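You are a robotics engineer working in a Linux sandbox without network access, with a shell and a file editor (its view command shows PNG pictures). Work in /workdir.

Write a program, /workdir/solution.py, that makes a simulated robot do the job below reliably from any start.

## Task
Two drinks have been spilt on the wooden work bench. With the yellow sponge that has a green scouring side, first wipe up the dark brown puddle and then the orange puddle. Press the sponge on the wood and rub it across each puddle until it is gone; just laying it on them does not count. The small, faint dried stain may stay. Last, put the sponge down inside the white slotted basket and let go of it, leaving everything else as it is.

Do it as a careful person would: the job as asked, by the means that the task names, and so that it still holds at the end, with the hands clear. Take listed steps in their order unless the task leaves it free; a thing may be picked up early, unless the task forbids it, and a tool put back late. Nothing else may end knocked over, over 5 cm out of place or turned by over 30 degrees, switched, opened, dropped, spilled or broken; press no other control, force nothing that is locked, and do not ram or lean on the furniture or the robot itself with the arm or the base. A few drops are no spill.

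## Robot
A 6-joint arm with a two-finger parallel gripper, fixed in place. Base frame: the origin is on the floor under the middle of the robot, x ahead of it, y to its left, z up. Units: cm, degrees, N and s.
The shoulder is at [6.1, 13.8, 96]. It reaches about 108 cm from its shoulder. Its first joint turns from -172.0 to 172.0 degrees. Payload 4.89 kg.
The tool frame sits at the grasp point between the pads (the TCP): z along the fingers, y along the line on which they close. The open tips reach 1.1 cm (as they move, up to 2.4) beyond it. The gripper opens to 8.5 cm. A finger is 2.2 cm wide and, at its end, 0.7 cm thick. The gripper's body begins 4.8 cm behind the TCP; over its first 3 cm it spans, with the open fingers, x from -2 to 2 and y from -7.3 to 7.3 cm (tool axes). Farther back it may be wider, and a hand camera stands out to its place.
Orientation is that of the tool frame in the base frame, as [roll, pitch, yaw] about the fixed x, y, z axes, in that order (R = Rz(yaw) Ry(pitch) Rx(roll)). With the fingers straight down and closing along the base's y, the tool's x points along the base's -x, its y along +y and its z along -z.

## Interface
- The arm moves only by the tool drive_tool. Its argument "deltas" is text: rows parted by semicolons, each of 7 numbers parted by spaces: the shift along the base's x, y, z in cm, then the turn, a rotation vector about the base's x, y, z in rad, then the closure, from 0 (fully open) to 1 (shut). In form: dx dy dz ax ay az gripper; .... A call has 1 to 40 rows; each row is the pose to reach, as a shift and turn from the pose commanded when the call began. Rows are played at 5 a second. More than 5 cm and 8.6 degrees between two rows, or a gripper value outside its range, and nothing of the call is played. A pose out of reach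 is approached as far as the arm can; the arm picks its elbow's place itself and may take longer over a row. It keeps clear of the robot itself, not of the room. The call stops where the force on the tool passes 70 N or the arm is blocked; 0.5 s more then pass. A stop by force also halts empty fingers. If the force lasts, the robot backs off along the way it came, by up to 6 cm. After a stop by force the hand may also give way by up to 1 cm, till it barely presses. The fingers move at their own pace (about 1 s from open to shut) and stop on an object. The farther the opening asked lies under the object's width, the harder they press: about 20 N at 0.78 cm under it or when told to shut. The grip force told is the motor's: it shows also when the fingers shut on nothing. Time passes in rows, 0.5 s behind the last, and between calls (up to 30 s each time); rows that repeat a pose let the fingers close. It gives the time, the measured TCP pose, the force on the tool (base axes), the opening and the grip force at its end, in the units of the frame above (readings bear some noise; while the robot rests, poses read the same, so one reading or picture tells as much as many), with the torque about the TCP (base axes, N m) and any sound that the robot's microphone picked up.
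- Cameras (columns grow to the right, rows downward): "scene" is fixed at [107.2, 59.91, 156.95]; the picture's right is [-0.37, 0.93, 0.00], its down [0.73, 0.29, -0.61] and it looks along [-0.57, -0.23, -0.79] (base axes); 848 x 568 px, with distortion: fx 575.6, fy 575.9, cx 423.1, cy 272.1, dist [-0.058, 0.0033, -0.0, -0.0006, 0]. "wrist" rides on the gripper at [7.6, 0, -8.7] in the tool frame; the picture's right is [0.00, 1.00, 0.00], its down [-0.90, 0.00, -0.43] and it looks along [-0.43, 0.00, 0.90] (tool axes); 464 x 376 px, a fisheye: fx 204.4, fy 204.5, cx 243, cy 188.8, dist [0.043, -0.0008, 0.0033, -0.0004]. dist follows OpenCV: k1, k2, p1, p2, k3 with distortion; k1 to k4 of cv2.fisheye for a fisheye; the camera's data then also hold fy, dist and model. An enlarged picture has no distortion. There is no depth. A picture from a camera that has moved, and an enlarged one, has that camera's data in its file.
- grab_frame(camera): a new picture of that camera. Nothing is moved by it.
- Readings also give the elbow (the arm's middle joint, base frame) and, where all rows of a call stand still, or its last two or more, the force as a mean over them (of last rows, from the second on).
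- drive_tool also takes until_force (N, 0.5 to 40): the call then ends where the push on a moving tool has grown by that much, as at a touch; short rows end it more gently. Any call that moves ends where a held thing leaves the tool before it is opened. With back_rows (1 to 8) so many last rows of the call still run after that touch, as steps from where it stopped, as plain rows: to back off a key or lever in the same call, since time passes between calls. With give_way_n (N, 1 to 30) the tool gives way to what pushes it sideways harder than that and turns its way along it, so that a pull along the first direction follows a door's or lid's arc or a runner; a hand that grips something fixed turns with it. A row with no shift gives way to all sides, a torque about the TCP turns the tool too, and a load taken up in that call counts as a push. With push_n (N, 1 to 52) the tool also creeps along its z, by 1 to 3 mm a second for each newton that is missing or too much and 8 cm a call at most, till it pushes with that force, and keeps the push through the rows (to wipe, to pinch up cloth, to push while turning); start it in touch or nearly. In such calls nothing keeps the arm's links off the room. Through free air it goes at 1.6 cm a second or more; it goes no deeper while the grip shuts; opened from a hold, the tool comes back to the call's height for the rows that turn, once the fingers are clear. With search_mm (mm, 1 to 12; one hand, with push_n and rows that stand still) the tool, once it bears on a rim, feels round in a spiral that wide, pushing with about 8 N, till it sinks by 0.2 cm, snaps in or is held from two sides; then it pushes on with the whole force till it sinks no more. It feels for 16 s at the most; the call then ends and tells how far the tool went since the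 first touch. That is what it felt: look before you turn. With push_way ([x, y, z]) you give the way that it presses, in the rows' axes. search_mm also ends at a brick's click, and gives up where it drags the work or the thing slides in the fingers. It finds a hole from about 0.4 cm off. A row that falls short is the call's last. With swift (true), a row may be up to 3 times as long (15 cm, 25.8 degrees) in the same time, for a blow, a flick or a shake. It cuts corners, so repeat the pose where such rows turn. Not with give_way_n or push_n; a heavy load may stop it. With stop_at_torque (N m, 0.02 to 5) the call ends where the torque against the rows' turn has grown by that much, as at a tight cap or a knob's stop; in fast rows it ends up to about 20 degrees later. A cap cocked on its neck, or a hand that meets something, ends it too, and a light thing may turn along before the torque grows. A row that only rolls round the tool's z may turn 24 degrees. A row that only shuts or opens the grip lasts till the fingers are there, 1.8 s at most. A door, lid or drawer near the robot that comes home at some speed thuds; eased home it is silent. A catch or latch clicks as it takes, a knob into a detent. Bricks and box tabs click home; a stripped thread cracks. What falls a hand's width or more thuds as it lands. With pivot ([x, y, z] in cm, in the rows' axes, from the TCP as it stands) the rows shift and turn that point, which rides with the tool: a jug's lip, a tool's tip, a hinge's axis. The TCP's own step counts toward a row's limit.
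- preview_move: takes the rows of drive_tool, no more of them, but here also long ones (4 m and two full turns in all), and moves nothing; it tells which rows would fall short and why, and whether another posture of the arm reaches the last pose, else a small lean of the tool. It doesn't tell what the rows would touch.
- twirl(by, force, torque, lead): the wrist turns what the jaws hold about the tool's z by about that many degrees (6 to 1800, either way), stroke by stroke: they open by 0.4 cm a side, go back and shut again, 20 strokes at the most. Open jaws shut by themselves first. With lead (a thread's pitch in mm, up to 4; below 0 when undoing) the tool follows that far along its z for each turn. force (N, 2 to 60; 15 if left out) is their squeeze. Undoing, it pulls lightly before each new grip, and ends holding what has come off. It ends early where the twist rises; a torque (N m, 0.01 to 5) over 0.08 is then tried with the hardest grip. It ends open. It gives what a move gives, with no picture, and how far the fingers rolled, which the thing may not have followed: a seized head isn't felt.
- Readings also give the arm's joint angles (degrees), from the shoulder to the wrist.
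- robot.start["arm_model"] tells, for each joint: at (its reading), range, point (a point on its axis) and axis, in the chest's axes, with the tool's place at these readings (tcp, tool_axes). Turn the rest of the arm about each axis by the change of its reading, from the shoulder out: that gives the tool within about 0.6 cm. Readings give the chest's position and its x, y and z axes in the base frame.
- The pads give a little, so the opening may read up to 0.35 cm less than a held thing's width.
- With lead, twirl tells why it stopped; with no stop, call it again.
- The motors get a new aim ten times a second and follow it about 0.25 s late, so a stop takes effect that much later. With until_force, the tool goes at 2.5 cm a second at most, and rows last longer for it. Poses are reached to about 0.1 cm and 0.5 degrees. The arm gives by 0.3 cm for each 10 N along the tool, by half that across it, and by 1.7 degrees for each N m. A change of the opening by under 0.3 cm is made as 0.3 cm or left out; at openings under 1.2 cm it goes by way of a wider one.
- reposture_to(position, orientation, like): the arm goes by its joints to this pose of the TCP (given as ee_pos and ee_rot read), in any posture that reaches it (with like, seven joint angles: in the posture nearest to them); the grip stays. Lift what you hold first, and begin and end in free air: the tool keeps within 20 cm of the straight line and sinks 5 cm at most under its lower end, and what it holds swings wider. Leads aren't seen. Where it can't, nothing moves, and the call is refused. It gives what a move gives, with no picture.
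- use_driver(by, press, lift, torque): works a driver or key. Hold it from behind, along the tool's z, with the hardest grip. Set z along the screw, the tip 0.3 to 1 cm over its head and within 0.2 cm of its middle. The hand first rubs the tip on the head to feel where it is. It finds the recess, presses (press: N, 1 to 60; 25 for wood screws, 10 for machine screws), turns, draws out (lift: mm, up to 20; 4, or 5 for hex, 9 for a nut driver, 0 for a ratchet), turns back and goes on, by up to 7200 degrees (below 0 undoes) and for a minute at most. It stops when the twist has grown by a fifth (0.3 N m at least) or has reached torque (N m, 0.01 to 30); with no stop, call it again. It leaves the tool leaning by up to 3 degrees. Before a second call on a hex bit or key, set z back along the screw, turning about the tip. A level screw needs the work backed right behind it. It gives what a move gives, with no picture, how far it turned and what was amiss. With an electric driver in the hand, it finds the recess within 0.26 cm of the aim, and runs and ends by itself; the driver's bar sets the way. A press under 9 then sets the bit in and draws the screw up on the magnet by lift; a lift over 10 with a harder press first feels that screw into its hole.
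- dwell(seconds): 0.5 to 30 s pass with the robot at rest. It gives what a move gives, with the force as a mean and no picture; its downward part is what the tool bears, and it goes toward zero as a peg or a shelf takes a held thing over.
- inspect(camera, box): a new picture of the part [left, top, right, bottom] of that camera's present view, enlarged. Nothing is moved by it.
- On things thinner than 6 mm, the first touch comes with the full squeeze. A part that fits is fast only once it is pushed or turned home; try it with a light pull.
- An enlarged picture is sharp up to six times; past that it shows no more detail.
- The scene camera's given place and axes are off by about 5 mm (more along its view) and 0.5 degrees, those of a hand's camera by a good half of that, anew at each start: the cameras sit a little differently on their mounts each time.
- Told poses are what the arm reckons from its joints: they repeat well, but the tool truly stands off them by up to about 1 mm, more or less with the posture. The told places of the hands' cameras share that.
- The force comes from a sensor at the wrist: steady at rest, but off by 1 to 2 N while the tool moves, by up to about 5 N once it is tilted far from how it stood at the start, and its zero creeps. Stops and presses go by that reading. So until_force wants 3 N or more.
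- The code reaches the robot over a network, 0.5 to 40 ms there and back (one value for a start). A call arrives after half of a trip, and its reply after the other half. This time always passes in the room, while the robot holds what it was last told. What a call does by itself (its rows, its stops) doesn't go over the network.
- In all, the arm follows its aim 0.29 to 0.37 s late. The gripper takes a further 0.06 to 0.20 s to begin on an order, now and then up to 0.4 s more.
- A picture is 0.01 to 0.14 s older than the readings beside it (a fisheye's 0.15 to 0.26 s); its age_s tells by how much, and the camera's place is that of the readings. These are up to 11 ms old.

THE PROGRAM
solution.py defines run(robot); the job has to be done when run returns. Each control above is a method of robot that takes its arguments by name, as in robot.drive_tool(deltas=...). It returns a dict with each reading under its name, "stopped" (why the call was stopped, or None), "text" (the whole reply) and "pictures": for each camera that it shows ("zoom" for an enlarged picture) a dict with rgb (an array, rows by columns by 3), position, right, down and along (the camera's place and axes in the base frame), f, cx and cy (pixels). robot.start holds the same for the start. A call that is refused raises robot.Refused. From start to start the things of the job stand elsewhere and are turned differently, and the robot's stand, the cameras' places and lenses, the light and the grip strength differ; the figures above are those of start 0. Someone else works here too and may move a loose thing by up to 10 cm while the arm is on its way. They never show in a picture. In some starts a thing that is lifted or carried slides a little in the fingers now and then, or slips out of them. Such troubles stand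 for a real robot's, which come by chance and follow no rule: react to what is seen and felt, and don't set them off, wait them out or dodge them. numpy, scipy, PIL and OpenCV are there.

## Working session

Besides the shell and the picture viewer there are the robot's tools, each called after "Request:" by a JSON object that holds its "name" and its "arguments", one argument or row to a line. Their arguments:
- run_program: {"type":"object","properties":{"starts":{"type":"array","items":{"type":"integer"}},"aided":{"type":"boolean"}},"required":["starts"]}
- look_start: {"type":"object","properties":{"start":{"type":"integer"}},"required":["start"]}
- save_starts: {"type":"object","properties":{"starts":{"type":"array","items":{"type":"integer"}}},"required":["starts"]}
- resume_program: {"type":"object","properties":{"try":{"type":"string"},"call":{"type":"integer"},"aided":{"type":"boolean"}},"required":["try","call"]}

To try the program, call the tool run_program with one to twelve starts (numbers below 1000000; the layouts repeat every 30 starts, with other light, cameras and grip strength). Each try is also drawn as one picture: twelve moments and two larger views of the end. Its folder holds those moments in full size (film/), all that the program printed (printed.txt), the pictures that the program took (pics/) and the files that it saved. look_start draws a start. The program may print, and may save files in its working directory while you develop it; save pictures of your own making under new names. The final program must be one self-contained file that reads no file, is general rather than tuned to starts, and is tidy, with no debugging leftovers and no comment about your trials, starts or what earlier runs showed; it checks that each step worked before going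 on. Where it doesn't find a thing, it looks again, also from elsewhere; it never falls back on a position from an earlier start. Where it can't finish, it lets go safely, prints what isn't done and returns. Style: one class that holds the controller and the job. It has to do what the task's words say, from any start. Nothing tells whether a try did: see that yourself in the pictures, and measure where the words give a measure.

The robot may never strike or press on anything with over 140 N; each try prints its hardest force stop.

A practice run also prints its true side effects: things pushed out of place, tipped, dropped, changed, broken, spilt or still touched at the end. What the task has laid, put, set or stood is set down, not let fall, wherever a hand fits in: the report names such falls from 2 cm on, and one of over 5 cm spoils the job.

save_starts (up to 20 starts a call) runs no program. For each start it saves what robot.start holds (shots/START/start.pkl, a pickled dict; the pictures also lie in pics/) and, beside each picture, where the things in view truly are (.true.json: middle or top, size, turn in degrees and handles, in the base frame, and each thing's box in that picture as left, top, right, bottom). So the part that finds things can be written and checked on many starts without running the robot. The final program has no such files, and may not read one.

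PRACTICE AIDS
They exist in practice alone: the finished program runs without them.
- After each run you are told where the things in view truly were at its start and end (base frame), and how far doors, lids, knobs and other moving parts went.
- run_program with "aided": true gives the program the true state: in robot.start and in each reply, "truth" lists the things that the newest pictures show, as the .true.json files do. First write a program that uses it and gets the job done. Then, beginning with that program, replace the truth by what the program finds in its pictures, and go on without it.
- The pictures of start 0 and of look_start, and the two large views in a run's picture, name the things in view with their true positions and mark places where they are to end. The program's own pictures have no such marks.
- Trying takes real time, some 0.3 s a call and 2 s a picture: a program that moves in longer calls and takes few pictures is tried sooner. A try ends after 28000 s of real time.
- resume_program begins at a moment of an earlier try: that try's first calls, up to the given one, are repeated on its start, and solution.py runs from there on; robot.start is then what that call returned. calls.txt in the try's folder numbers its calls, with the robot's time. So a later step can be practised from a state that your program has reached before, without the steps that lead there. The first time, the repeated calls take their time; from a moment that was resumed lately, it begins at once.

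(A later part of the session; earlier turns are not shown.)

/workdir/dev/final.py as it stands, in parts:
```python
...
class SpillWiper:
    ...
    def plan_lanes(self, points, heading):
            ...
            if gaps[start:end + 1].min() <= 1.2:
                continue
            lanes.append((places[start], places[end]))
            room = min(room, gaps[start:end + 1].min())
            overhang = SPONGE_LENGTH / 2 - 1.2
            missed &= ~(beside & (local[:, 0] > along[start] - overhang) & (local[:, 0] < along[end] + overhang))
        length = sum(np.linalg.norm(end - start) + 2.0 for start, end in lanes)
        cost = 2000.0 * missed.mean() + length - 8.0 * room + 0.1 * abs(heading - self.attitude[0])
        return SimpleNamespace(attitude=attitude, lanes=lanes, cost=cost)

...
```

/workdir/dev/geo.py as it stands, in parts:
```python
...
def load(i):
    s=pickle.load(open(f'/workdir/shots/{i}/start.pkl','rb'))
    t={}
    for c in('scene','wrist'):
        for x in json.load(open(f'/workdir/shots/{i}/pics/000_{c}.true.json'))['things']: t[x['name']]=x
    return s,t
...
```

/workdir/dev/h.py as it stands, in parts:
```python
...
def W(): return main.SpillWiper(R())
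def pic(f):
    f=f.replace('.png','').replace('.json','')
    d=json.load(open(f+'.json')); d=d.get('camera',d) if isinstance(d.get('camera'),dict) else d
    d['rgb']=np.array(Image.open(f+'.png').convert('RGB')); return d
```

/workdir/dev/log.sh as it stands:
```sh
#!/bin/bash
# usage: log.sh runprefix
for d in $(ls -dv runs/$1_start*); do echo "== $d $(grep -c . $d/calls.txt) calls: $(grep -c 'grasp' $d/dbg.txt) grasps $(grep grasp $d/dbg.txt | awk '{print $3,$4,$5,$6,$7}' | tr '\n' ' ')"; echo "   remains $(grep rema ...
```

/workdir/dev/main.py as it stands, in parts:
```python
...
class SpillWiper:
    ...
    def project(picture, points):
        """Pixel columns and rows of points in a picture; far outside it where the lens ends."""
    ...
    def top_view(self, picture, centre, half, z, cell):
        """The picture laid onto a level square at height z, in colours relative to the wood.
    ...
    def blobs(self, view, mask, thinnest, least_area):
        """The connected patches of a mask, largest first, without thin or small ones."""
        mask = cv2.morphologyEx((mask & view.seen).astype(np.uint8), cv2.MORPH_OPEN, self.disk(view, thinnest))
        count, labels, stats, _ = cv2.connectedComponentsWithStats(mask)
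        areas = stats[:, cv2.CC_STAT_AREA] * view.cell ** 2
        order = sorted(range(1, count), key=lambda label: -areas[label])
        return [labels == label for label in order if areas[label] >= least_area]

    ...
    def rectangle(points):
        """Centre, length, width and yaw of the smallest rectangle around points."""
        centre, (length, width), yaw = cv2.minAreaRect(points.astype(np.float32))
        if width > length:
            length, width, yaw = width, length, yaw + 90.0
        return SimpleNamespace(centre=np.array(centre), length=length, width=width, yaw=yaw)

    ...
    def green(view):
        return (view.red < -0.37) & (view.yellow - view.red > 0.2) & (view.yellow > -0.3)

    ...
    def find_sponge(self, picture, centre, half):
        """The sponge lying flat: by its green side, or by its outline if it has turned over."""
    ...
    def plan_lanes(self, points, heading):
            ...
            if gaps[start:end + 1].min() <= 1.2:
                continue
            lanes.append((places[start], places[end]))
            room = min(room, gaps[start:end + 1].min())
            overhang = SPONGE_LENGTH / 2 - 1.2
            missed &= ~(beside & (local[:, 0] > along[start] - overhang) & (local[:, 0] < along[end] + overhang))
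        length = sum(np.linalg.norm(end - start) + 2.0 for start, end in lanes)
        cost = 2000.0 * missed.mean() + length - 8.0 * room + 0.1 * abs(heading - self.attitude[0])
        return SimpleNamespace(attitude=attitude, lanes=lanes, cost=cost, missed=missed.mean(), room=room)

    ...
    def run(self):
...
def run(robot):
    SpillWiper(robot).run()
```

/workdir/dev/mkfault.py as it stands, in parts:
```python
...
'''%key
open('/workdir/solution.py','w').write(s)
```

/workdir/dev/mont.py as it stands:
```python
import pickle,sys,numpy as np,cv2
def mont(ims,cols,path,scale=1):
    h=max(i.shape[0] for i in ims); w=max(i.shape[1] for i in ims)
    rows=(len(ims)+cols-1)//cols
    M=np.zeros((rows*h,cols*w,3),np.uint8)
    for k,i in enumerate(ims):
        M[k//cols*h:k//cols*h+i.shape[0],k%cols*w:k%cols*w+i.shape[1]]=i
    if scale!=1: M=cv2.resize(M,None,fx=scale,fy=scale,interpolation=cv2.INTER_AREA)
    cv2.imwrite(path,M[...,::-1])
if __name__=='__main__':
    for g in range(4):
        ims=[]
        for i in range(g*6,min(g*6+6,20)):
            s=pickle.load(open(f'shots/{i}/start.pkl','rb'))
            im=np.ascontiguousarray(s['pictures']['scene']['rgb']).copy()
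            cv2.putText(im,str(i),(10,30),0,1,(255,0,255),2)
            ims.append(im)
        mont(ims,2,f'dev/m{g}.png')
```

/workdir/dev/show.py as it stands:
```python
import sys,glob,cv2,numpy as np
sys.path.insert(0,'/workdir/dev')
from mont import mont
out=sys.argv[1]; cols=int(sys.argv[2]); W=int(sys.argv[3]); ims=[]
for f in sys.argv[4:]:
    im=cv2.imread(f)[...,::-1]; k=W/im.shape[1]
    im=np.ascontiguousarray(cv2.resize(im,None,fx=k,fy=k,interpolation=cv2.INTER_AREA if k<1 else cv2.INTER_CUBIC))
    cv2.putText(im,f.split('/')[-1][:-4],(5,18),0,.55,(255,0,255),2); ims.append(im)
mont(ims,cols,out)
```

```bash
cd /workdir; cp dev/main.py solution.py; bash dev/log.sh 015; python3 - <<'E'
import numpy as np, cv2
from PIL import Image
rows=[]
for st in (464,495,247):
  d=np.load('runs/015_start%d/film.npz'%st)
  t=[]
  for c in('brown','orange'):
    def y(k):
        l=np.log(cv2.GaussianBlur(d[c+str(k)],(0,0),1.5)+2); return l[...,0]-l[...,2]
    ref=y(2)
    t.append(d[c+'1'].clip(0,255))
    for k in range(2):
        df=y(k)-ref; df-=np.median(df[60:180,:20])
        print(st,c,k,'excess: %.2f'%(df[40:190,30:210].sum()*.01),'centre %.3f'%df[100:140,100:140].mean())
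    t.append(np.repeat(np.clip(128+df*800,0,255)[...,None],3,2))
  rows.append(np.hstack(t).astype('u1'))
Image.fromarray(np.vstack(rows)).save('/tmp/a.png')
E
```

```text
== runs/015_start247 118 calls: 1 grasps 15. 0.] True [ 0.53 
   remains 97.2 0.0 87.5 0.0  | plans 4 0.000 3.3;6 0.000 1.2;5 0.000 4.0;6 0.000 4.0; | touch T1.73 T1.61 T1.78 T1.72 T1.82 
   seat -4.43/-0.09 -4.87/-0.13 -4.90/-0.17 -4.96/-0.09 -4.79/-0.14 -4.79/-0.14 -4.83/-0.14 -4.74/-0.16  | zmin 79.01
== runs/015_start464 116 calls: 1 grasps 15. 0.] True [0.11 0.09] 
   remains 103.3 0.0 83.6 0.0  | plans 4 0.000 3.3;5 0.000 1.7;5 0.000 4.0;6 0.000 4.0; | touch T1.67 T1.61 T1.71 T1.77 T1.86 
   seat -4.57/-0.01 -5.08/-0.01 -5.03/-0.07 -5.02/-0.03 -5.10/-0.07 -5.01/-0.06 -5.01/-0.11 -5.02/-0.11  | zmin 79.02
== runs/015_start495 119 calls: 1 grasps 15. 0.] True [0.35 0.05] 
   remains 110.6 0.0 96.2 0.0  | plans 4 0.000 3.4;5 0.000 1.6;5 0.000 4.0;6 0.000 4.0; | touch T1.66 T1.74 T1.73 T1.77 T1.87 
   seat -4.39/0.07 -4.88/0.10 -4.93/0.10 -4.96/0.11 -4.94/0.13 -4.94/0.06 -4.78/0.03 -4.90/0.05  | zmin 79.02
464 brown 0 excess: 123.99 centre 1.643
464 brown 1 excess: 0.19 centre 0.009
464 orange 0 excess: 30.84 centre 0.372
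464 orange 1 excess: -0.71 centre -0.006
495 brown 0 excess: 151.15 centre 1.919
495 brown 1 excess: 1.27 centre 0.007
495 orange 0 excess: 32.58 centre 0.375
495 orange 1 excess: 0.27 centre 0.002
247 brown 0 excess: 146.09 centre 2.137
247 brown 1 excess: 0.27 centre 0.001
247 orange 0 excess: 32.93 centre 0.377
247 orange 1 excess: -0.31 centre -0.002
```

View /tmp/a.png

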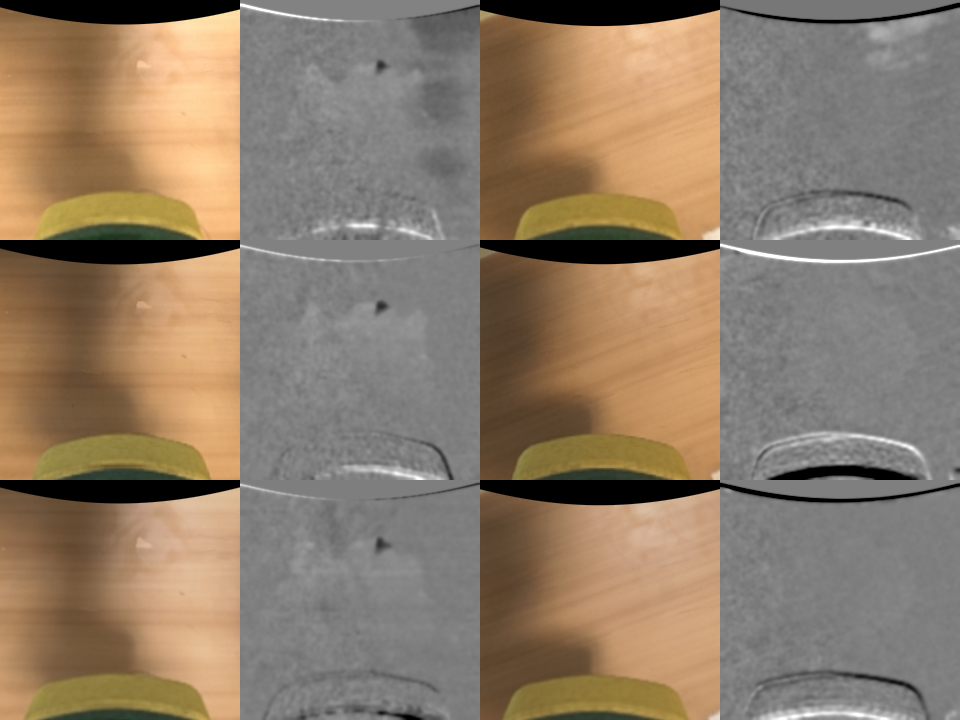

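```bash
cd /workdir; cp dev/main.py dev/main_v4.py; grep -v '# DEBUG' dev/main.py > solution.py
python3 - <<'E'
p='/workdir/solution.py'
s=open(p).read()
a="return SimpleNamespace(attitude=attitude, lanes=lanes, cost=cost, missed=missed.mean(), room=room)"
assert a in s
s=s.replace(a,"return SimpleNamespace(attitude=attitude, lanes=lanes, cost=cost)")
open(p,'w').write(s)
compile(s,p,'exec')
E
cp solution.py dev/final.py; grep -n "dbg\|DEBUG\|open(\|truth\|missed\|\.room" solution.py; awk 'length>120' solution.py; sed -n '/def rub/,/putting away/p' solution.py; md5sum solution.py
```

```text
628:        lanes, missed, room = [], np.ones(len(points), bool), 4.0
649:            missed &= ~(beside & (local[:, 0] > along[start] - overhang) & (local[:, 0] < along[end] + overhang))
651:        cost = 2000.0 * missed.mean() + length - 8.0 * room + 0.1 * abs(heading - self.attitude[0])
    def rub(self, points):
        """Press the sponge on the wood and rub it to and fro over these points.

        Each lane is rubbed twice over: the first time leaves a film too thin to show in a picture.
        """
        outward = self.bearing(points.mean(axis=0))
        plans = [self.plan_lanes(points, outward + turn) for turn in np.arange(-120.0, 121.0, 10.0)]
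        plan = min(plans, key=lambda p: p.cost)
        if not plan.lanes:
            raise RuntimeError("the sponge cannot be brought to the puddle")
        self.travel(np.append(plan.lanes[0][0][:2], BENCH_Z + 7.0), plan.attitude)
        unloaded = np.clip(self.reading["wrist_force"][2], -2.0, 2.0)
        if not self.touch_down(BENCH_Z):
            self.distrust_grasp("the sponge did not come to bear on the wood")
        for start, end in plan.lanes + plan.lanes[::-1]:
            stopped = self.press_along([start, end, start], PRESS_N + unloaded)
            if stopped or self.tip_height(BENCH_Z) < 0.45:
                self.distrust_grasp(f"the stroke went wrong ({stopped or 'the fingers came too near the wood'})")
        self.rise(BENCH_Z + 7.0)

    def remains_of(self, puddle):
        """What is left of a puddle, as points; seen from higher up if the first look misses some."""
        for height in (24.0, 29.0, 34.0):
            remains = self.find_remains(self.look_at(puddle.centre, height), puddle)
            if remains is not None:
                return remains
        raise RuntimeError("the puddle's place could not be seen")

    def wipe(self, colour):
        """Rub a puddle away, and go over whatever a look afterwards still shows of it."""
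        puddle = self.puddles[colour]
        self.take_sponge()
        if np.linalg.norm(puddle.centre - self.basket.centre) < 40.0:
            self.locate_basket()
        for _ in range(WIPING_ROUNDS):
            puddle.to_rub = np.concatenate([puddle.to_rub, self.remains_of(puddle)[::4]])
            if not len(puddle.to_rub):
                return
            self.take_sponge()
            self.rub(puddle.to_rub)
            puddle.to_rub = np.empty((0, 2))
        if len(self.remains_of(puddle)):
            self.not_done.append(f"wipe off the last marks of the {colour} puddle")

    # ------------------------------------------------------------------ putting away
2e99343ae356404e5c2d27e0085a9183  solution.py
```

Request:
{"name": "run_program", "arguments": {
  "starts": [20,21,22,23,24,25,26,27,28,29]
}}

```text
start 20: the program ran to its end; ended at 113 s after 61 calls; force stops 0; side effects: none; picture: runs/016_start20/film.png
truly, at the start (base frame, cm): sponge middle [76.9, 46.3, 77.6]; white basket top [44.8, 66.0, 76.3], turned -40.0 degrees
truly, at the end (base frame, cm): sponge middle [45.1, 65.6, 78.0]; white basket top [44.8, 66.0, 76.3], turned -40.0 degrees; slotted basket middle [44.8, 66.0, 80.5], turned -43.0 degrees; handkerchief middle [60.5, 87.7, 77.9], its own corners [[42.9, 87.1, 77.9], [61.2, 70.2, 78.0], [77.8, 88.6, 77.9], [60.1, 105.1, 78.1]], 100% lying open; table ironing board middle [53.2, 94.6, 76.9], turned -43.0 degrees; left bench drawer middle [46.3, 74.1, 64.5], slid to 0.0 (shut 0.0, open 32.0); iron middle [48.2, 109.6, 92.1], turned -52.0 degrees
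truly, parts that move: right bench drawer slides from 0 (shut) to 320 (open) mm: 0 at the start, 0 to 0 on the way, 0 at the end; disc player play key slides from 0 (shut) to 2 (open) mm: -0 at the start, -0 to -0 on the way, -0 at the end; disc player open catch slides from 0 (shut) to 6 (open) mm: -0 at the start, -0 to -0 on the way, -0 at the end; disc player skip key slides from 0 (shut) to 2 (open) mm: -0 at the start, -0 to -0 on the way, -0 at the end; left bench drawer slides from 0 (shut) to 320 (open) mm: 0 at the start, 0 to 0 on the way, 0 at the end; disc player lid turns from 0 (shut) to 100 (open) degrees: 0.1 at the start, 0.1 to 0.1 on the way, 0.1 at the end; iron heat dial turns from 0 (shut) to 270 (open) degrees: 0 at the start, 0 to 0 on the way, 0 at the end
Both puddles are wiped up and the sponge lies in the basket.

start 21: the program ran to its end; ended at 114 s after 63 calls; force stops 0; side effects: none; picture: runs/016_start21/film.png
truly, at the start (base frame, cm): sponge middle [75.6, 68.5, 77.6]; white basket top [45.2, 67.5, 76.3], turned -42.0 degrees; slotted basket middle [45.2, 67.5, 80.5], turned -45.0 degrees
truly, at the end (base frame, cm): sponge middle [45.6, 67.8, 78.0]; white basket top [45.2, 67.5, 76.3], turned -42.0 degrees; slotted basket middle [45.2, 67.5, 80.5], turned -45.0 degrees; handkerchief middle [61.6, 88.6, 77.9], its own corners [[44.0, 88.7, 77.9], [61.7, 71.2, 78.0], [78.9, 89.0, 77.9], [61.9, 106.1, 78.1]], 100% lying open; table ironing board middle [54.6, 95.8, 76.9], turned -45.0 degrees; iron heat dial middle [50.3, 110.7, 90.9], turned to 0.0 degrees (shut 0.0, open 270.0); iron middle [50.1, 110.9, 92.1], turned -54.0 degrees
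truly, parts that move: disc player play key slides from 0 (shut) to 2 (open) mm: -0 at the start, -0 to -0 on the way, -0 at the end; disc player skip key slides from 0 (shut) to 2 (open) mm: -0 at the start, -0 to -0 on the way, -0 at the end; disc player open catch slides from 0 (shut) to 6 (open) mm: -0 at the start, -0 to -0 on the way, -0 at the end; disc player lid turns from 0 (shut) to 100 (open) degrees: 0.1 at the start, 0.1 to 0.1 on the way, 0.1 at the end; iron heat dial turns from 0 (shut) to 270 (open) degrees: 0 at the start, 0 to 0 on the way, 0 at the end
Both puddles are wiped up and the sponge lies in the basket.

start 22: the program ran to its end; ended at 110 s after 61 calls; force stops 0; side effects: none; picture: runs/016_start22/film.png
truly, at the start (base frame, cm): sponge middle [62.8, 74.3, 77.6]; white basket top [35.4, 74.1, 76.3], turned -36.0 degrees
truly, at the end (base frame, cm): sponge middle [35.6, 74.1, 78.0]; white basket top [35.4, 74.1, 76.3], turned -36.0 degrees; slotted basket middle [35.4, 74.1, 80.5], turned -39.0 degrees; handkerchief middle [49.5, 96.8, 77.9], its own corners [[31.9, 94.9, 77.9], [51.4, 79.5, 78.0], [66.6, 99.0, 77.9], [47.8, 114.2, 78.1]], 100% lying open; table ironing board middle [41.6, 103.1, 76.9], turned -39.0 degrees; iron heat dial middle [35.8, 117.5, 90.9], turned to 0.0 degrees (shut 0.0, open 270.0); iron middle [35.5, 117.7, 92.1], turned -47.0 degrees
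truly, parts that move: disc player play key slides from 0 (shut) to 2 (open) mm: -0 at the start, -0 to -0 on the way, -0 at the end; disc player skip key slides from 0 (shut) to 2 (open) mm: -0 at the start, -0 to -0 on the way, -0 at the end; disc player open catch slides from 0 (shut) to 6 (open) mm: -0 at the start, -0 to -0 on the way, -0 at the end; disc player lid turns from 0 (shut) to 100 (open) degrees: 0.1 at the start, 0.1 to 0.1 on the way, 0.1 at the end; iron heat dial turns from 0 (shut) to 270 (open) degrees: 0 at the start, 0 to 0 on the way, 0 at the end
Both puddles are wiped up and the sponge lies in the basket.

start 23: the program ran to its end; ended at 139 s after 80 calls; force stops 0; side effects: none; picture: runs/016_start23/film.png
truly, at the start (base frame, cm): sponge middle [79.0, 66.0, 77.6]; white basket top [45.7, 65.0, 76.3], turned -40.0 degrees
truly, at the end (base frame, cm): sponge middle [45.9, 65.3, 78.0]; white basket top [45.7, 65.0, 76.3], turned -40.0 degrees; slotted basket middle [45.7, 65.0, 80.5], turned -43.0 degrees; handkerchief middle [61.3, 86.8, 77.9], its own corners [[43.7, 86.1, 77.9], [62.1, 69.4, 78.0], [78.5, 87.9, 77.9], [60.7, 104.2, 78.1]], 100% lying open; table ironing board middle [53.9, 93.6, 76.9], turned -43.0 degrees; left bench drawer middle [47.2, 73.2, 64.5], slid to 0.0 (shut 0.0, open 32.0); iron heat dial middle [49.0, 108.4, 90.9], turned to 0.0 degrees (shut 0.0, open 270.0); iron middle [48.7, 108.6, 92.1], turned -51.0 degrees
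truly, parts that move: left bench drawer slides from 0 (shut) to 320 (open) mm: 0 at the start, 0 to 0 on the way, 0 at the end; right bench drawer slides from 0 (shut) to 320 (open) mm: 0 at the start, 0 to 0 on the way, 0 at the end; disc player play key slides from 0 (shut) to 2 (open) mm: -0 at the start, -0 to -0 on the way, -0 at the end; disc player skip key slides from 0 (shut) to 2 (open) mm: -0 at the start, -0 to -0 on the way, -0 at the end; disc player open catch slides from 0 (shut) to 6 (open) mm: -0 at the start, -0 to -0 on the way, -0 at the end; disc player lid turns from 0 (shut) to 100 (open) degrees: 0.1 at the start, 0.1 to 0.1 on the way, 0.1 at the end; iron heat dial turns from 0 (shut) to 270 (open) degrees: 0 at the start, 0 to 0 on the way, 0 at the end
Both puddles are wiped up and the sponge lies in the basket.

start 24: the program ran to its end; ended at 114 s after 63 calls; force stops 0; side effects: none; picture: runs/016_start24/film.png
truly, at the start (base frame, cm): sponge middle [60.6, 40.0, 77.6]; white basket top [38.2, 70.5, 76.3], turned -39.0 degrees
truly, at the end (base frame, cm): sponge middle [38.6, 70.2, 78.0]; white basket top [38.2, 70.5, 76.3], turned -39.0 degrees; slotted basket middle [38.2, 70.5, 80.5], turned -42.0 degrees; handkerchief middle [53.4, 92.5, 77.9], its own corners [[35.8, 91.5, 77.9], [54.5, 75.1, 78.0], [70.6, 93.9, 77.9], [52.6, 109.9, 78.1]], 100% lying open; table ironing board middle [45.9, 99.2, 76.9], turned -42.0 degrees; iron heat dial middle [40.8, 113.9, 90.9], turned to 0.0 degrees (shut 0.0, open 270.0); iron middle [40.5, 114.1, 92.1], turned -50.0 degrees
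truly, parts that move: right bench drawer slides from 0 (shut) to 320 (open) mm: 0 at the start, 0 to 0 on the way, 0 at the end; disc player play key slides from 0 (shut) to 2 (open) mm: -0 at the start, -0 to -0 on the way, -0 at the end; disc player skip key slides from 0 (shut) to 2 (open) mm: -0 at the start, -0 to -0 on the way, -0 at the end; disc player open catch slides from 0 (shut) to 6 (open) mm: -0 at the start, -0 to -0 on the way, -0 at the end; disc player lid turns from 0 (shut) to 100 (open) degrees: 0.1 at the start, 0.1 to 0.1 on the way, 0.1 at the end; iron heat dial turns from 0 (shut) to 270 (open) degrees: 0 at the start, 0 to 0 on the way, 0 at the end
Both puddles are wiped up and the sponge lies in the basket.

start 25: the program ran to its end; ended at 116 s after 63 calls; force stops 0; side effects: none; picture: runs/016_start25/film.png
truly, at the start (base frame, cm): sponge middle [69.5, 35.9, 77.6]; white basket top [45.9, 64.1, 76.3], turned -42.0 degrees
truly, at the end (base frame, cm): sponge middle [46.3, 64.2, 78.0]; white basket top [45.9, 64.1, 76.3], turned -42.0 degrees; slotted basket middle [45.9, 64.1, 80.5], turned -45.0 degrees; handkerchief middle [62.2, 85.3, 77.9], its own corners [[44.6, 85.2, 77.9], [62.4, 67.8, 78.0], [79.5, 85.7, 77.9], [62.3, 102.7, 78.1]], 100% lying open; table ironing board middle [55.1, 92.4, 76.9], turned -45.0 degrees; iron heat dial middle [50.8, 107.3, 90.9], turned to 0.0 degrees (shut 0.0, open 270.0); iron middle [50.5, 107.5, 92.1], turned -53.0 degrees
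truly, parts that move: right bench drawer slides from 0 (shut) to 320 (open) mm: 0 at the start, 0 to 0 on the way, 0 at the end; disc player play key slides from 0 (shut) to 2 (open) mm: -0 at the start, -0 to -0 on the way, -0 at the end; disc player skip key slides from 0 (shut) to 2 (open) mm: -0 at the start, -0 to -0 on the way, -0 at the end; disc player open catch slides from 0 (shut) to 6 (open) mm: -0 at the start, -0 to -0 on the way, -0 at the end; disc player lid turns from 0 (shut) to 100 (open) degrees: 0.1 at the start, 0.1 to 0.1 on the way, 0.1 at the end; iron heat dial turns from 0 (shut) to 270 (open) degrees: 0 at the start, 0 to 0 on the way, 0 at the end
Both puddles are wiped up and the sponge lies in the basket.

start 26: the program ran to its end; ended at 112 s after 61 calls; force stops 0; side effects: none; picture: runs/016_start26/film.png
truly, at the start (base frame, cm): sponge middle [84.9, 56.4, 77.6]; white basket top [53.2, 59.8, 76.3], turned -48.0 degrees
truly, at the end (base frame, cm): sponge middle [53.5, 59.8, 78.0]; white basket top [53.2, 59.8, 76.3], turned -48.0 degrees; slotted basket middle [53.2, 59.8, 80.5], turned -51.0 degrees; handkerchief middle [71.7, 79.1, 77.9], its own corners [[54.2, 80.9, 77.9], [70.0, 61.7, 78.0], [89.0, 77.7, 77.9], [73.7, 96.4, 78.1]], 100% lying open; table ironing board middle [65.4, 86.9, 76.9], turned -51.0 degrees; left bench drawer middle [55.8, 67.6, 64.5], slid to 0.0 (shut 0.0, open 32.0); iron heat dial middle [62.7, 102.2, 90.9], turned to 0.0 degrees (shut 0.0, open 270.0); iron middle [62.5, 102.5, 92.1], turned -59.0 degrees
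truly, parts that move: left bench drawer slides from 0 (shut) to 320 (open) mm: 0 at the start, 0 to 0 on the way, 0 at the end; right bench drawer slides from 0 (shut) to 320 (open) mm: 0 at the start, 0 to 0 on the way, 0 at the end; disc player play key slides from 0 (shut) to 2 (open) mm: -0 at the start, -0 to -0 on the way, -0 at the end; disc player skip key slides from 0 (shut) to 2 (open) mm: -0 at the start, -0 to -0 on the way, -0 at the end; disc player open catch slides from 0 (shut) to 6 (open) mm: -0 at the start, -0 to -0 on the way, -0 at the end; disc player lid turns from 0 (shut) to 100 (open) degrees: 0.1 at the start, 0.1 to 0.1 on the way, 0.1 at the end; iron heat dial turns from 0 (shut) to 270 (open) degrees: 0 at the start, 0 to 0 on the way, 0 at the end
Both puddles are wiped up and the sponge lies in the basket.

start 27: the program ran to its end; ended at 532 s after 347 calls; force stops 0; side effects: sponge was laid on the spill, not wiped over it; picture: runs/016_start27/film.png
truly, at the start (base frame, cm): sponge middle [72.8, 76.1, 77.6]; white basket top [41.3, 76.9, 76.3], turned -38.0 degrees; slotted basket middle [41.3, 76.9, 80.5], turned -41.0 degrees
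truly, at the end (base frame, cm): sponge middle [72.8, 76.1, 77.6]; white basket top [41.3, 76.9, 76.3], turned -38.0 degrees; recipe card middle [82.1, 64.3, 76.1], turned -37.0 degrees; recipe card middle [87.6, 72.8, 76.1], turned -44.0 degrees; rubber stamp middle [99.9, 69.3, 79.9], turned -41.0 degrees; ink pad middle [97.3, 87.5, 76.8], turned -41.0 degrees; pen middle [91.0, 99.5, 82.5], turned -51.0 degrees; handkerchief middle [56.2, 99.1, 77.9], its own corners [[38.6, 97.9, 77.9], [57.5, 81.7, 78.0], [73.5, 100.6, 77.9], [55.2, 116.5, 78.1]], 100% lying open; slotted basket middle [41.3, 76.9, 80.5], turned -41.0 degrees; new paperback middle [95.6, 54.1, 78.2], turned -48.0 degrees; pen middle [92.3, 100.5, 82.4], turned -56.0 degrees; pen pot middle [91.5, 100.7, 80.9], turned -41.0 degrees; paperback book middle [95.5, 53.8, 76.8], turned -35.0 degrees; measuring jug middle [77.7, 110.8, 83.2], turned -41.0 degrees
Trying again: the fingers could not be set around the sponge.
Trying again: the fingers could not be set around the sponge.
Trying again: the fingers could not be set around the sponge.
Trying again: the fingers could not be set around the sponge.
Trying again: the fingers could not be set around the sponge.
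Trying again: the fingers could not be set around the sponge.
Giving up: the fingers could not be set around the sponge.
Not done: wipe up the brown puddle; wipe up the orange puddle; put the sponge in the basket.

start 28: the program ran to its end; ended at 545 s after 347 calls; force stops 0; side effects: sponge was laid on the spill, not wiped over it; picture: runs/016_start28/film.png
truly, at the start (base frame, cm): sponge middle [74.9, 74.4, 77.6]; white basket top [43.9, 76.2, 76.3], turned -37.0 degrees; slotted basket middle [43.9, 76.2, 80.5], turned -40.0 degrees
truly, at the end (base frame, cm): sponge middle [74.9, 74.4, 77.6]; white basket top [43.9, 76.2, 76.3], turned -37.0 degrees; recipe card middle [85.0, 64.4, 76.1], turned -36.0 degrees; recipe card middle [90.3, 73.0, 76.1], turned -43.0 degrees; rubber stamp middle [102.6, 69.8, 79.9], turned -40.0 degrees; ink pad middle [99.7, 88.0, 76.8], turned -40.0 degrees; slotted basket middle [43.9, 76.2, 80.5], turned -40.0 degrees; new paperback middle [98.7, 54.5, 78.2], turned -47.0 degrees; handkerchief middle [58.4, 98.6, 77.9], its own corners [[40.8, 97.1, 77.9], [60.0, 81.3, 78.0], [75.6, 100.6, 77.9], [57.1, 116.0, 78.1]], 100% lying open; pen middle [93.1, 99.8, 82.5], turned -50.0 degrees; paperback book middle [98.6, 54.2, 76.8], turned -34.0 degrees; pen middle [94.5, 100.8, 82.4], turned -54.0 degrees; pen pot middle [93.6, 101.0, 80.9], turned -40.0 degrees; measuring jug middle [79.7, 110.8, 83.2], turned -40.0 degrees
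truly, parts that move: left bench drawer slides from 0 (shut) to 320 (open) mm: 0 at the start, 0 to 0 on the way, 0 at the end; right bench drawer slides from 0 (shut) to 320 (open) mm: 0 at the start, 0 to 0 on the way, 0 at the end
Trying again: the fingers could not be set around the sponge.
Trying again: the fingers could not be set around the sponge.
Trying again: the fingers could not be set around the sponge.
Trying again: the fingers could not be set around the sponge.
Trying again: the fingers could not be set around the sponge.
Trying again: the fingers could not be set around the sponge.
Giving up: the fingers could not be set around the sponge.
Not done: wipe up the brown puddle; wipe up the orange puddle; put the sponge in the basket.

start 29: the program ran to its end; ended at 115 s after 63 calls; force stops 0; side effects: none; picture: runs/016_start29/film.png
truly, at the start (base frame, cm): sponge middle [62.8, 54.4, 77.6]; white basket top [34.8, 76.2, 76.3], turned -35.0 degrees
truly, at the end (base frame, cm): sponge middle [35.0, 76.1, 78.0]; white basket top [34.8, 76.2, 76.3], turned -35.0 degrees; slotted basket middle [34.8, 76.2, 80.5], turned -38.0 degrees; handkerchief middle [48.4, 99.2, 77.9], its own corners [[30.9, 97.1, 77.9], [50.7, 82.0, 78.0], [65.5, 101.8, 77.9], [46.4, 116.6, 78.1]], 100% lying open; table ironing board middle [40.4, 105.4, 76.9], turned -38.0 degrees; iron heat dial middle [34.4, 119.7, 90.9], turned to 0.0 degrees (shut 0.0, open 270.0); iron middle [34.1, 119.9, 92.1], turned -46.0 degrees
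truly, parts that move: disc player play key slides from 0 (shut) to 2 (open) mm: -0 at the start, -0 to -0 on the way, -0 at the end; disc player skip key slides from 0 (shut) to 2 (open) mm: -0 at the start, -0 to -0 on the way, -0 at the end; disc player open catch slides from 0 (shut) to 6 (open) mm: -0 at the start, -0 to -0 on the way, -0 at the end; disc player lid turns from 0 (shut) to 100 (open) degrees: 0.1 at the start, 0.1 to 0.1 on the way, 0.1 at the end; iron heat dial turns from 0 (shut) to 270 (open) degrees: 0 at the start, 0 to 0 on the way, 0 at the end
Both puddles are wiped up and the sponge lies in the basket.
```

View /workdir/runs/016_start27/film.png

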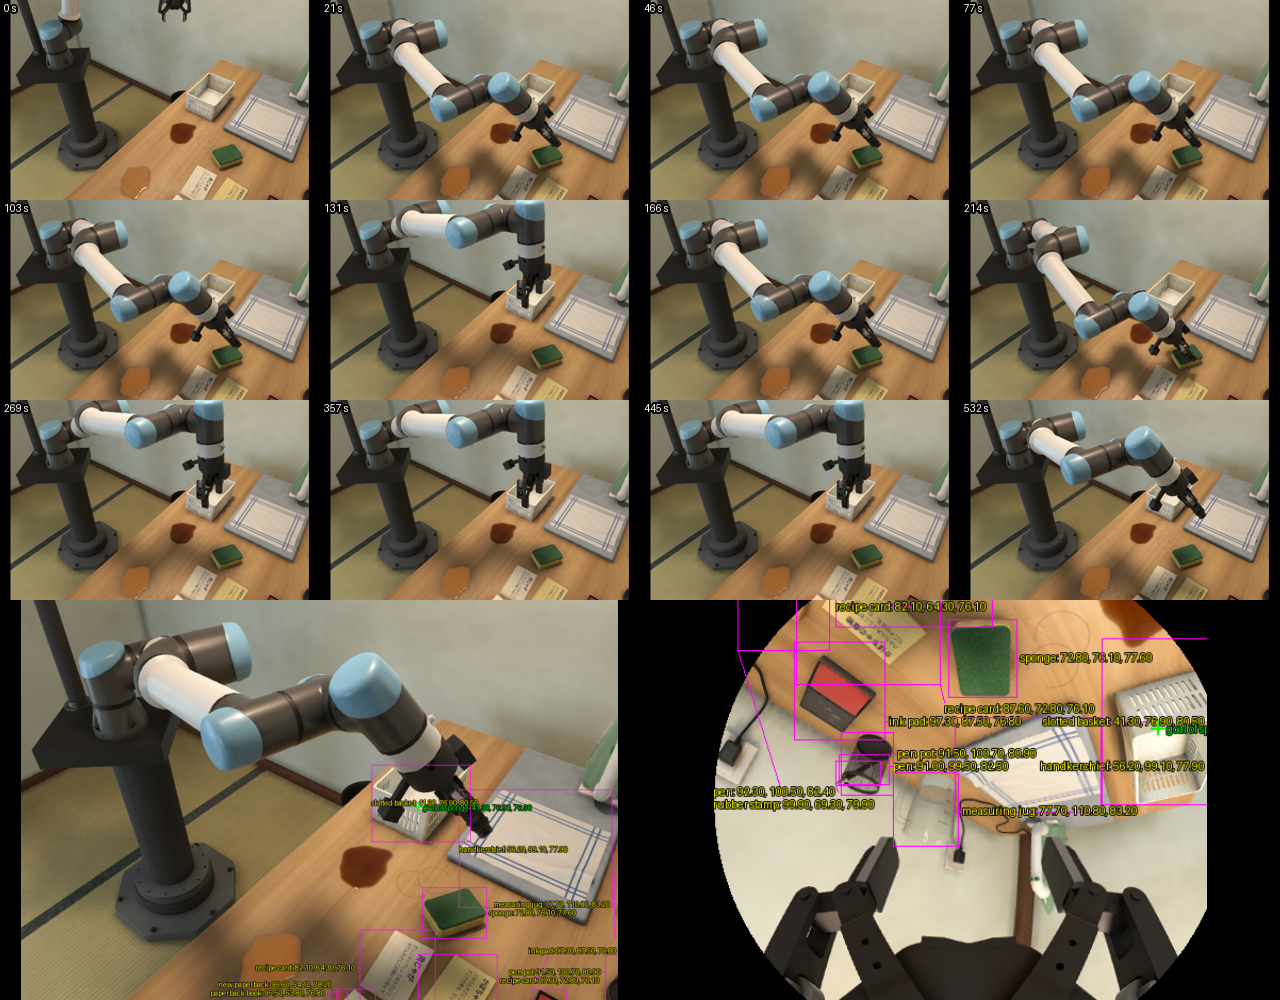

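```bash
cd /workdir; head -30 runs/016_start27/calls.txt | cut -c1-260; ls runs/016_start27/pics | head -40; cat dev/h.py
```

```text
1 0.0 s grab_frame
2 3.5 s drive_tool
3 3.5 s grab_frame
4 5.9 s drive_tool
5 5.9 s grab_frame
6 9.0 s drive_tool
7 9.0 s grab_frame
8 10.2 s drive_tool
9 13.9 s drive_tool
10 13.9 s grab_frame
11 15.3 s drive_tool
12 18.4 s drive_tool
13 18.4 s grab_frame
14 21.4 s drive_tool
15 21.4 s grab_frame
16 22.7 s drive_tool
17 26.3 s drive_tool
18 26.3 s grab_frame
19 27.7 s drive_tool
20 30.8 s drive_tool
21 30.8 s grab_frame
22 33.8 s drive_tool
23 33.8 s grab_frame
24 35.1 s drive_tool
25 38.5 s drive_tool
26 38.5 s grab_frame
27 39.9 s drive_tool
28 43.0 s drive_tool
29 43.0 s grab_frame
30 46.0 s drive_tool
000_scene.json
000_scene.png
000_wrist.json
000_wrist.png
001_scene.json
001_scene.png
003_wrist.json
003_wrist.png
006_wrist.json
006_wrist.png
008_wrist.json
008_wrist.png
012_wrist.json
012_wrist.png
015_wrist.json
015_wrist.png
018_wrist.json
018_wrist.png
021_wrist.json
021_wrist.png
025_wrist.json
025_wrist.png
028_wrist.json
028_wrist.png
031_wrist.json
031_wrist.png
035_wrist.json
035_wrist.png
038_wrist.json
038_wrist.png
041_wrist.json
041_wrist.png
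045_wrist.json
045_wrist.png
048_wrist.json
048_wrist.png
051_wrist.json
051_wrist.png
055_wrist.json
055_wrist.png
import sys, json, pickle, numpy as np, cv2
sys.path.insert(0,'/workdir/dev')
import main
from main import *
from PIL import Image
class R:
    def __init__(s,i=4): s.start=pickle.load(open('/workdir/shots/%d/start.pkl'%i,'rb'))
def W(): return main.SpillWiper(R())
def pic(f):
    f=f.replace('.png','').replace('.json','')
    d=json.load(open(f+'.json')); d=d.get('camera',d) if isinstance(d.get('camera'),dict) else d
    d['rgb']=np.array(Image.open(f+'.png').convert('RGB')); return d
```

```bash
cd /workdir/dev; cat > t9.py <<'E'
from h import *
import glob
w=W()
files=[]
for st,true in ((27,(72.8,76.1)),(28,(74.9,74.4))):
    fs=sorted(glob.glob('/workdir/runs/016_start%d/pics/*_wrist.png'%st))[2:8]
    for f in fs:
        p=pic(f); s=w.find_sponge(p,np.array(true),20.)
        print(f[-25:],np.round(p['position'],1),np.round(p['along'],2), s and (s.centre.round(2),round(s.yaw,1),round(s.length,1),round(s.width,1)))
    files+=fs[:3]
import subprocess
subprocess.run(['python3','show.py','/tmp/a.png','3','420']+files)
E
python3 t9.py
```

```text
tart27/pics/006_wrist.png [ 60.9  62.2 108. ] [ 0.38  0.43 -0.82] (array([72.84, 75.85]), 106.1, 9.2, 6.2)
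tart27/pics/008_wrist.png [75.  64.  91.6] [-0.14  0.89 -0.44] (array([72.95, 75.94]), 105.9, 9.5, 6.2)
tart27/pics/012_wrist.png [74.9 64.  84.6] [-0.12  0.89 -0.44] None
tart27/pics/015_wrist.png [ 60.8  62.2 108. ] [ 0.38  0.43 -0.82] (array([72.77, 75.8 ]), 106.3, 9.2, 6.2)
tart27/pics/018_wrist.png [75.  63.9 91.6] [-0.14  0.89 -0.44] (array([72.97, 75.99]), 105.9, 9.5, 6.3)
tart27/pics/021_wrist.png [74.9 64.  84.5] [-0.11  0.89 -0.44] None
tart28/pics/006_wrist.png [ 62.5  60.7 107.9] [ 0.39  0.43 -0.81] (array([74.74, 73.91]), 104.0, 9.1, 6.2)
tart28/pics/008_wrist.png [76.3 61.9 91.6] [-0.09  0.89 -0.44] (array([75.15, 73.84]), 104.0, 9.3, 6.2)
tart28/pics/012_wrist.png [76.7 61.8 84.6] [-0.09  0.89 -0.44] None
tart28/pics/015_wrist.png [ 62.8  60.6 107.9] [ 0.39  0.42 -0.82] (array([74.62, 73.88]), 104.0, 9.1, 6.1)
tart28/pics/018_wrist.png [76.1 61.8 91.6] [-0.09  0.9  -0.44] (array([75.17, 73.76]), 104.0, 9.2, 6.1)
tart28/pics/021_wrist.png [76.8 61.8 84.6] [-0.09  0.89 -0.44] None
```

View /tmp/a.png

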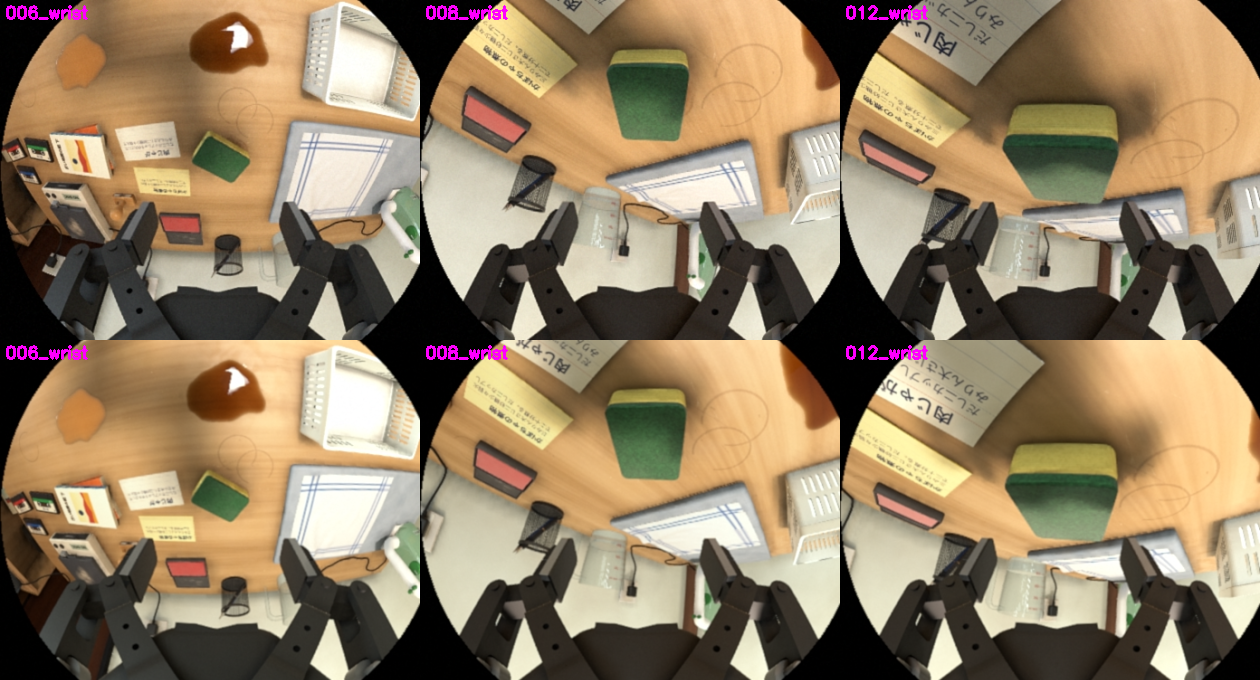

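```bash
cd /workdir/dev; cat > t9.py <<'E'
from h import *
import glob
w=W()
T=[]
for st,true in ((27,(72.8,76.1)),(28,(74.9,74.4))):
    fs=sorted(glob.glob('/workdir/runs/016_start%d/pics/*_wrist.png'%st))[3:5]
    for f in fs:
        p=pic(f); top=w.top_view(p,np.array(true),12.,79.2,.125)
        m=w.green(top)
        for b in w.blobs(top,m,1.0,10.):
            r=w.rectangle(top.xy[b]); print(f[-22:],r.centre.round(2),round(r.length,1),round(r.width,1),round(r.yaw,1),'filled %.2f'%(b.sum()/64/r.length/r.width))
        u,v=w.project(p,np.dstack([top.xy,np.full(top.xy.shape[:2],79.2)]))
        im=cv2.remap(p['rgb'],u,v,cv2.INTER_LINEAR)
        T.append(np.vstack([im,np.repeat(m[...,None],3,2).astype('u1')*255]))
Image.fromarray(np.hstack(T)).resize((1200,600)).save('/tmp/a.png')
E
python3 t9.py
```

```text
t27/pics/008_wrist.png [72.96 75.93] 9.5 6.2 105.9 filled 0.98
t27/pics/012_wrist.png [73.37 74.47] 7.1 6.3 106.4 filled 0.82
t28/pics/008_wrist.png [75.15 73.84] 9.3 6.2 104.0 filled 0.97
t28/pics/012_wrist.png [75.68 71.73] 6.0 6.0 14.0 filled 0.87
```

View /tmp/a.png

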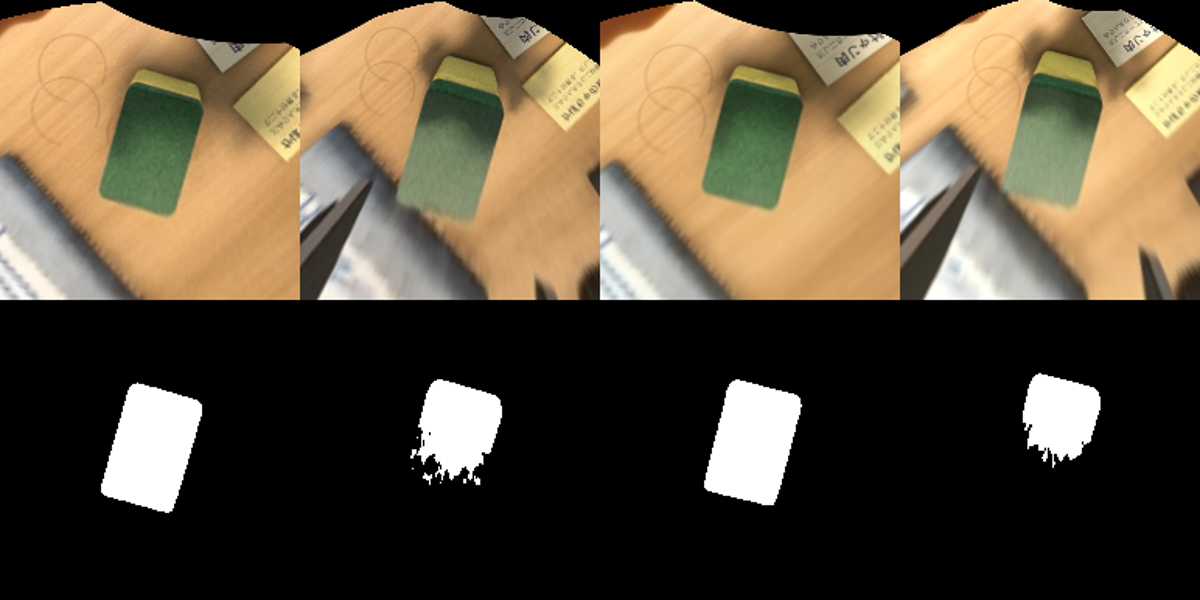

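Request:
{"name": "save_starts", "arguments": {
  "starts": [20,21,22,23,24,25,26,27,28,29]
}}

```text
shots/20: start.pkl, pics/000_scene.true.json, pics/000_wrist.true.json
shots/21: start.pkl, pics/000_scene.true.json, pics/000_wrist.true.json
shots/22: start.pkl, pics/000_scene.true.json, pics/000_wrist.true.json
shots/23: start.pkl, pics/000_scene.true.json, pics/000_wrist.true.json
shots/24: start.pkl, pics/000_scene.true.json, pics/000_wrist.true.json
shots/25: start.pkl, pics/000_scene.true.json, pics/000_wrist.true.json
shots/26: start.pkl, pics/000_scene.true.json, pics/000_wrist.true.json
shots/27: start.pkl, pics/000_scene.true.json, pics/000_wrist.true.json
shots/28: start.pkl, pics/000_scene.true.json, pics/000_wrist.true.json
shots/29: start.pkl, pics/000_scene.true.json, pics/000_wrist.true.json
```

```bash
cd /workdir; ls shots | tr '\n' ' '; ls shots/27 shots/27/pics; python3 -c "
import json,glob
f=glob.glob('shots/27/**/*scene*.true.json',recursive=True)[0]
d=json.load(open(f)); print(json.dumps(d)[:1800])"; cat dev/mkfault.py | head -80
```

```text
0 1 10 11 12 13 14 15 16 17 18 19 2 20 21 22 23 24 25 26 27 28 29 3 4 5 6 7 8 9 shots/27:
pics
start.pkl

shots/27/pics:
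000_scene.json
000_scene.png
000_scene.true.json
000_wrist.json
000_wrist.png
000_wrist.true.json
{"time_s": 0.0, "things": [{"name": "sponge", "centre": [72.8, 76.1, 77.6], "corners": [[74.4, 81.2, 76.3], [68.7, 79.5, 76.3], [71.1, 70.9, 77.7], [76.9, 72.6, 76.3]], "top_z": 79.2, "box": [570, 408, 661, 480]}, {"name": "white basket", "top": [41.3, 76.9, 76.3], "size": [19.0, 12.0], "yaw": -38.0}, {"name": "slotted basket", "centre": [41.3, 76.9, 80.5], "size": [20.4, 13.6, 9.0], "yaw": -41.0, "tilt": 0, "foot_top_z": [76.0, 85.0], "box": [498, 207, 638, 343]}]}
import pickle,sys
plan=eval(sys.argv[1])
key={round(pickle.load(open('/workdir/shots/%d/start.pkl'%i,'rb'))['ee_pos'][0],1):f for i,f in plan.items()}
assert len(key)==len(plan)
s=open('/workdir/dev/main.py').read()
s=s[:s.index('def run(robot):')]+'''
KEY=%r
class Faulty(SpillWiper):
    fired=False
    def fumble(self,width=8.5,move="0 0 0 0 0 0"):
        self.fired=True
        dbg("   FAULT",self.kind,self.tcp)
        self.robot.drive_tool(deltas="%%s %%.3f"%%(move,1-width/8.5))
        self.robot.drive_tool(deltas="0 0 0 0 0 0 %%.3f"%%(1-3.7/8.5))
    def locate_basket(self):
        super().locate_basket()
        if self.kind=="high" and not self.fired:
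            self.look_at(self.basket.centre,24.0,RIM_Z); self.fumble()
        if self.kind=="beside" and not self.fired: self.fumble()
    def hover_over_basket(self):
        super().hover_over_basket()
        if self.kind=="basket" and not self.fired: self.fumble()
    def remains_of(self,p):
        r=super().remains_of(p)
        if not self.fired:
            if self.kind=="brown": self.fumble()
            if self.kind=="orange" and p is self.puddles["orange"]: self.fumble()
            if self.kind=="slide": self.fumble(5.7)
            if self.kind=="tumble":
                self.drive(self.path([(self.tcp+[3,3,0],self.attitude+[0,0,50])],4))
                self.fumble()
                self.drive(self.path([(self.tcp,self.attitude-[0,0,50])],4)) 
        return r
    def plan_grasp(self,sp):
        if self.kind=="moved" and not self.fired:
            self.fired=True; sp.centre=sp.centre+[-7,7]; sp.yaw+=40
        return super().plan_grasp(sp)
    def stow(self):
        if self.kind=="moved": self.basket.centre=self.basket.centre+[7,-7]
        super().stow()
def run(robot):
    w=Faulty(robot); w.kind=KEY[min(KEY,key=lambda k:abs(k-robot.start["ee_pos"][0]))]; print(w.kind); w.run()
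'''%key
open('/workdir/solution.py','w').write(s)
```

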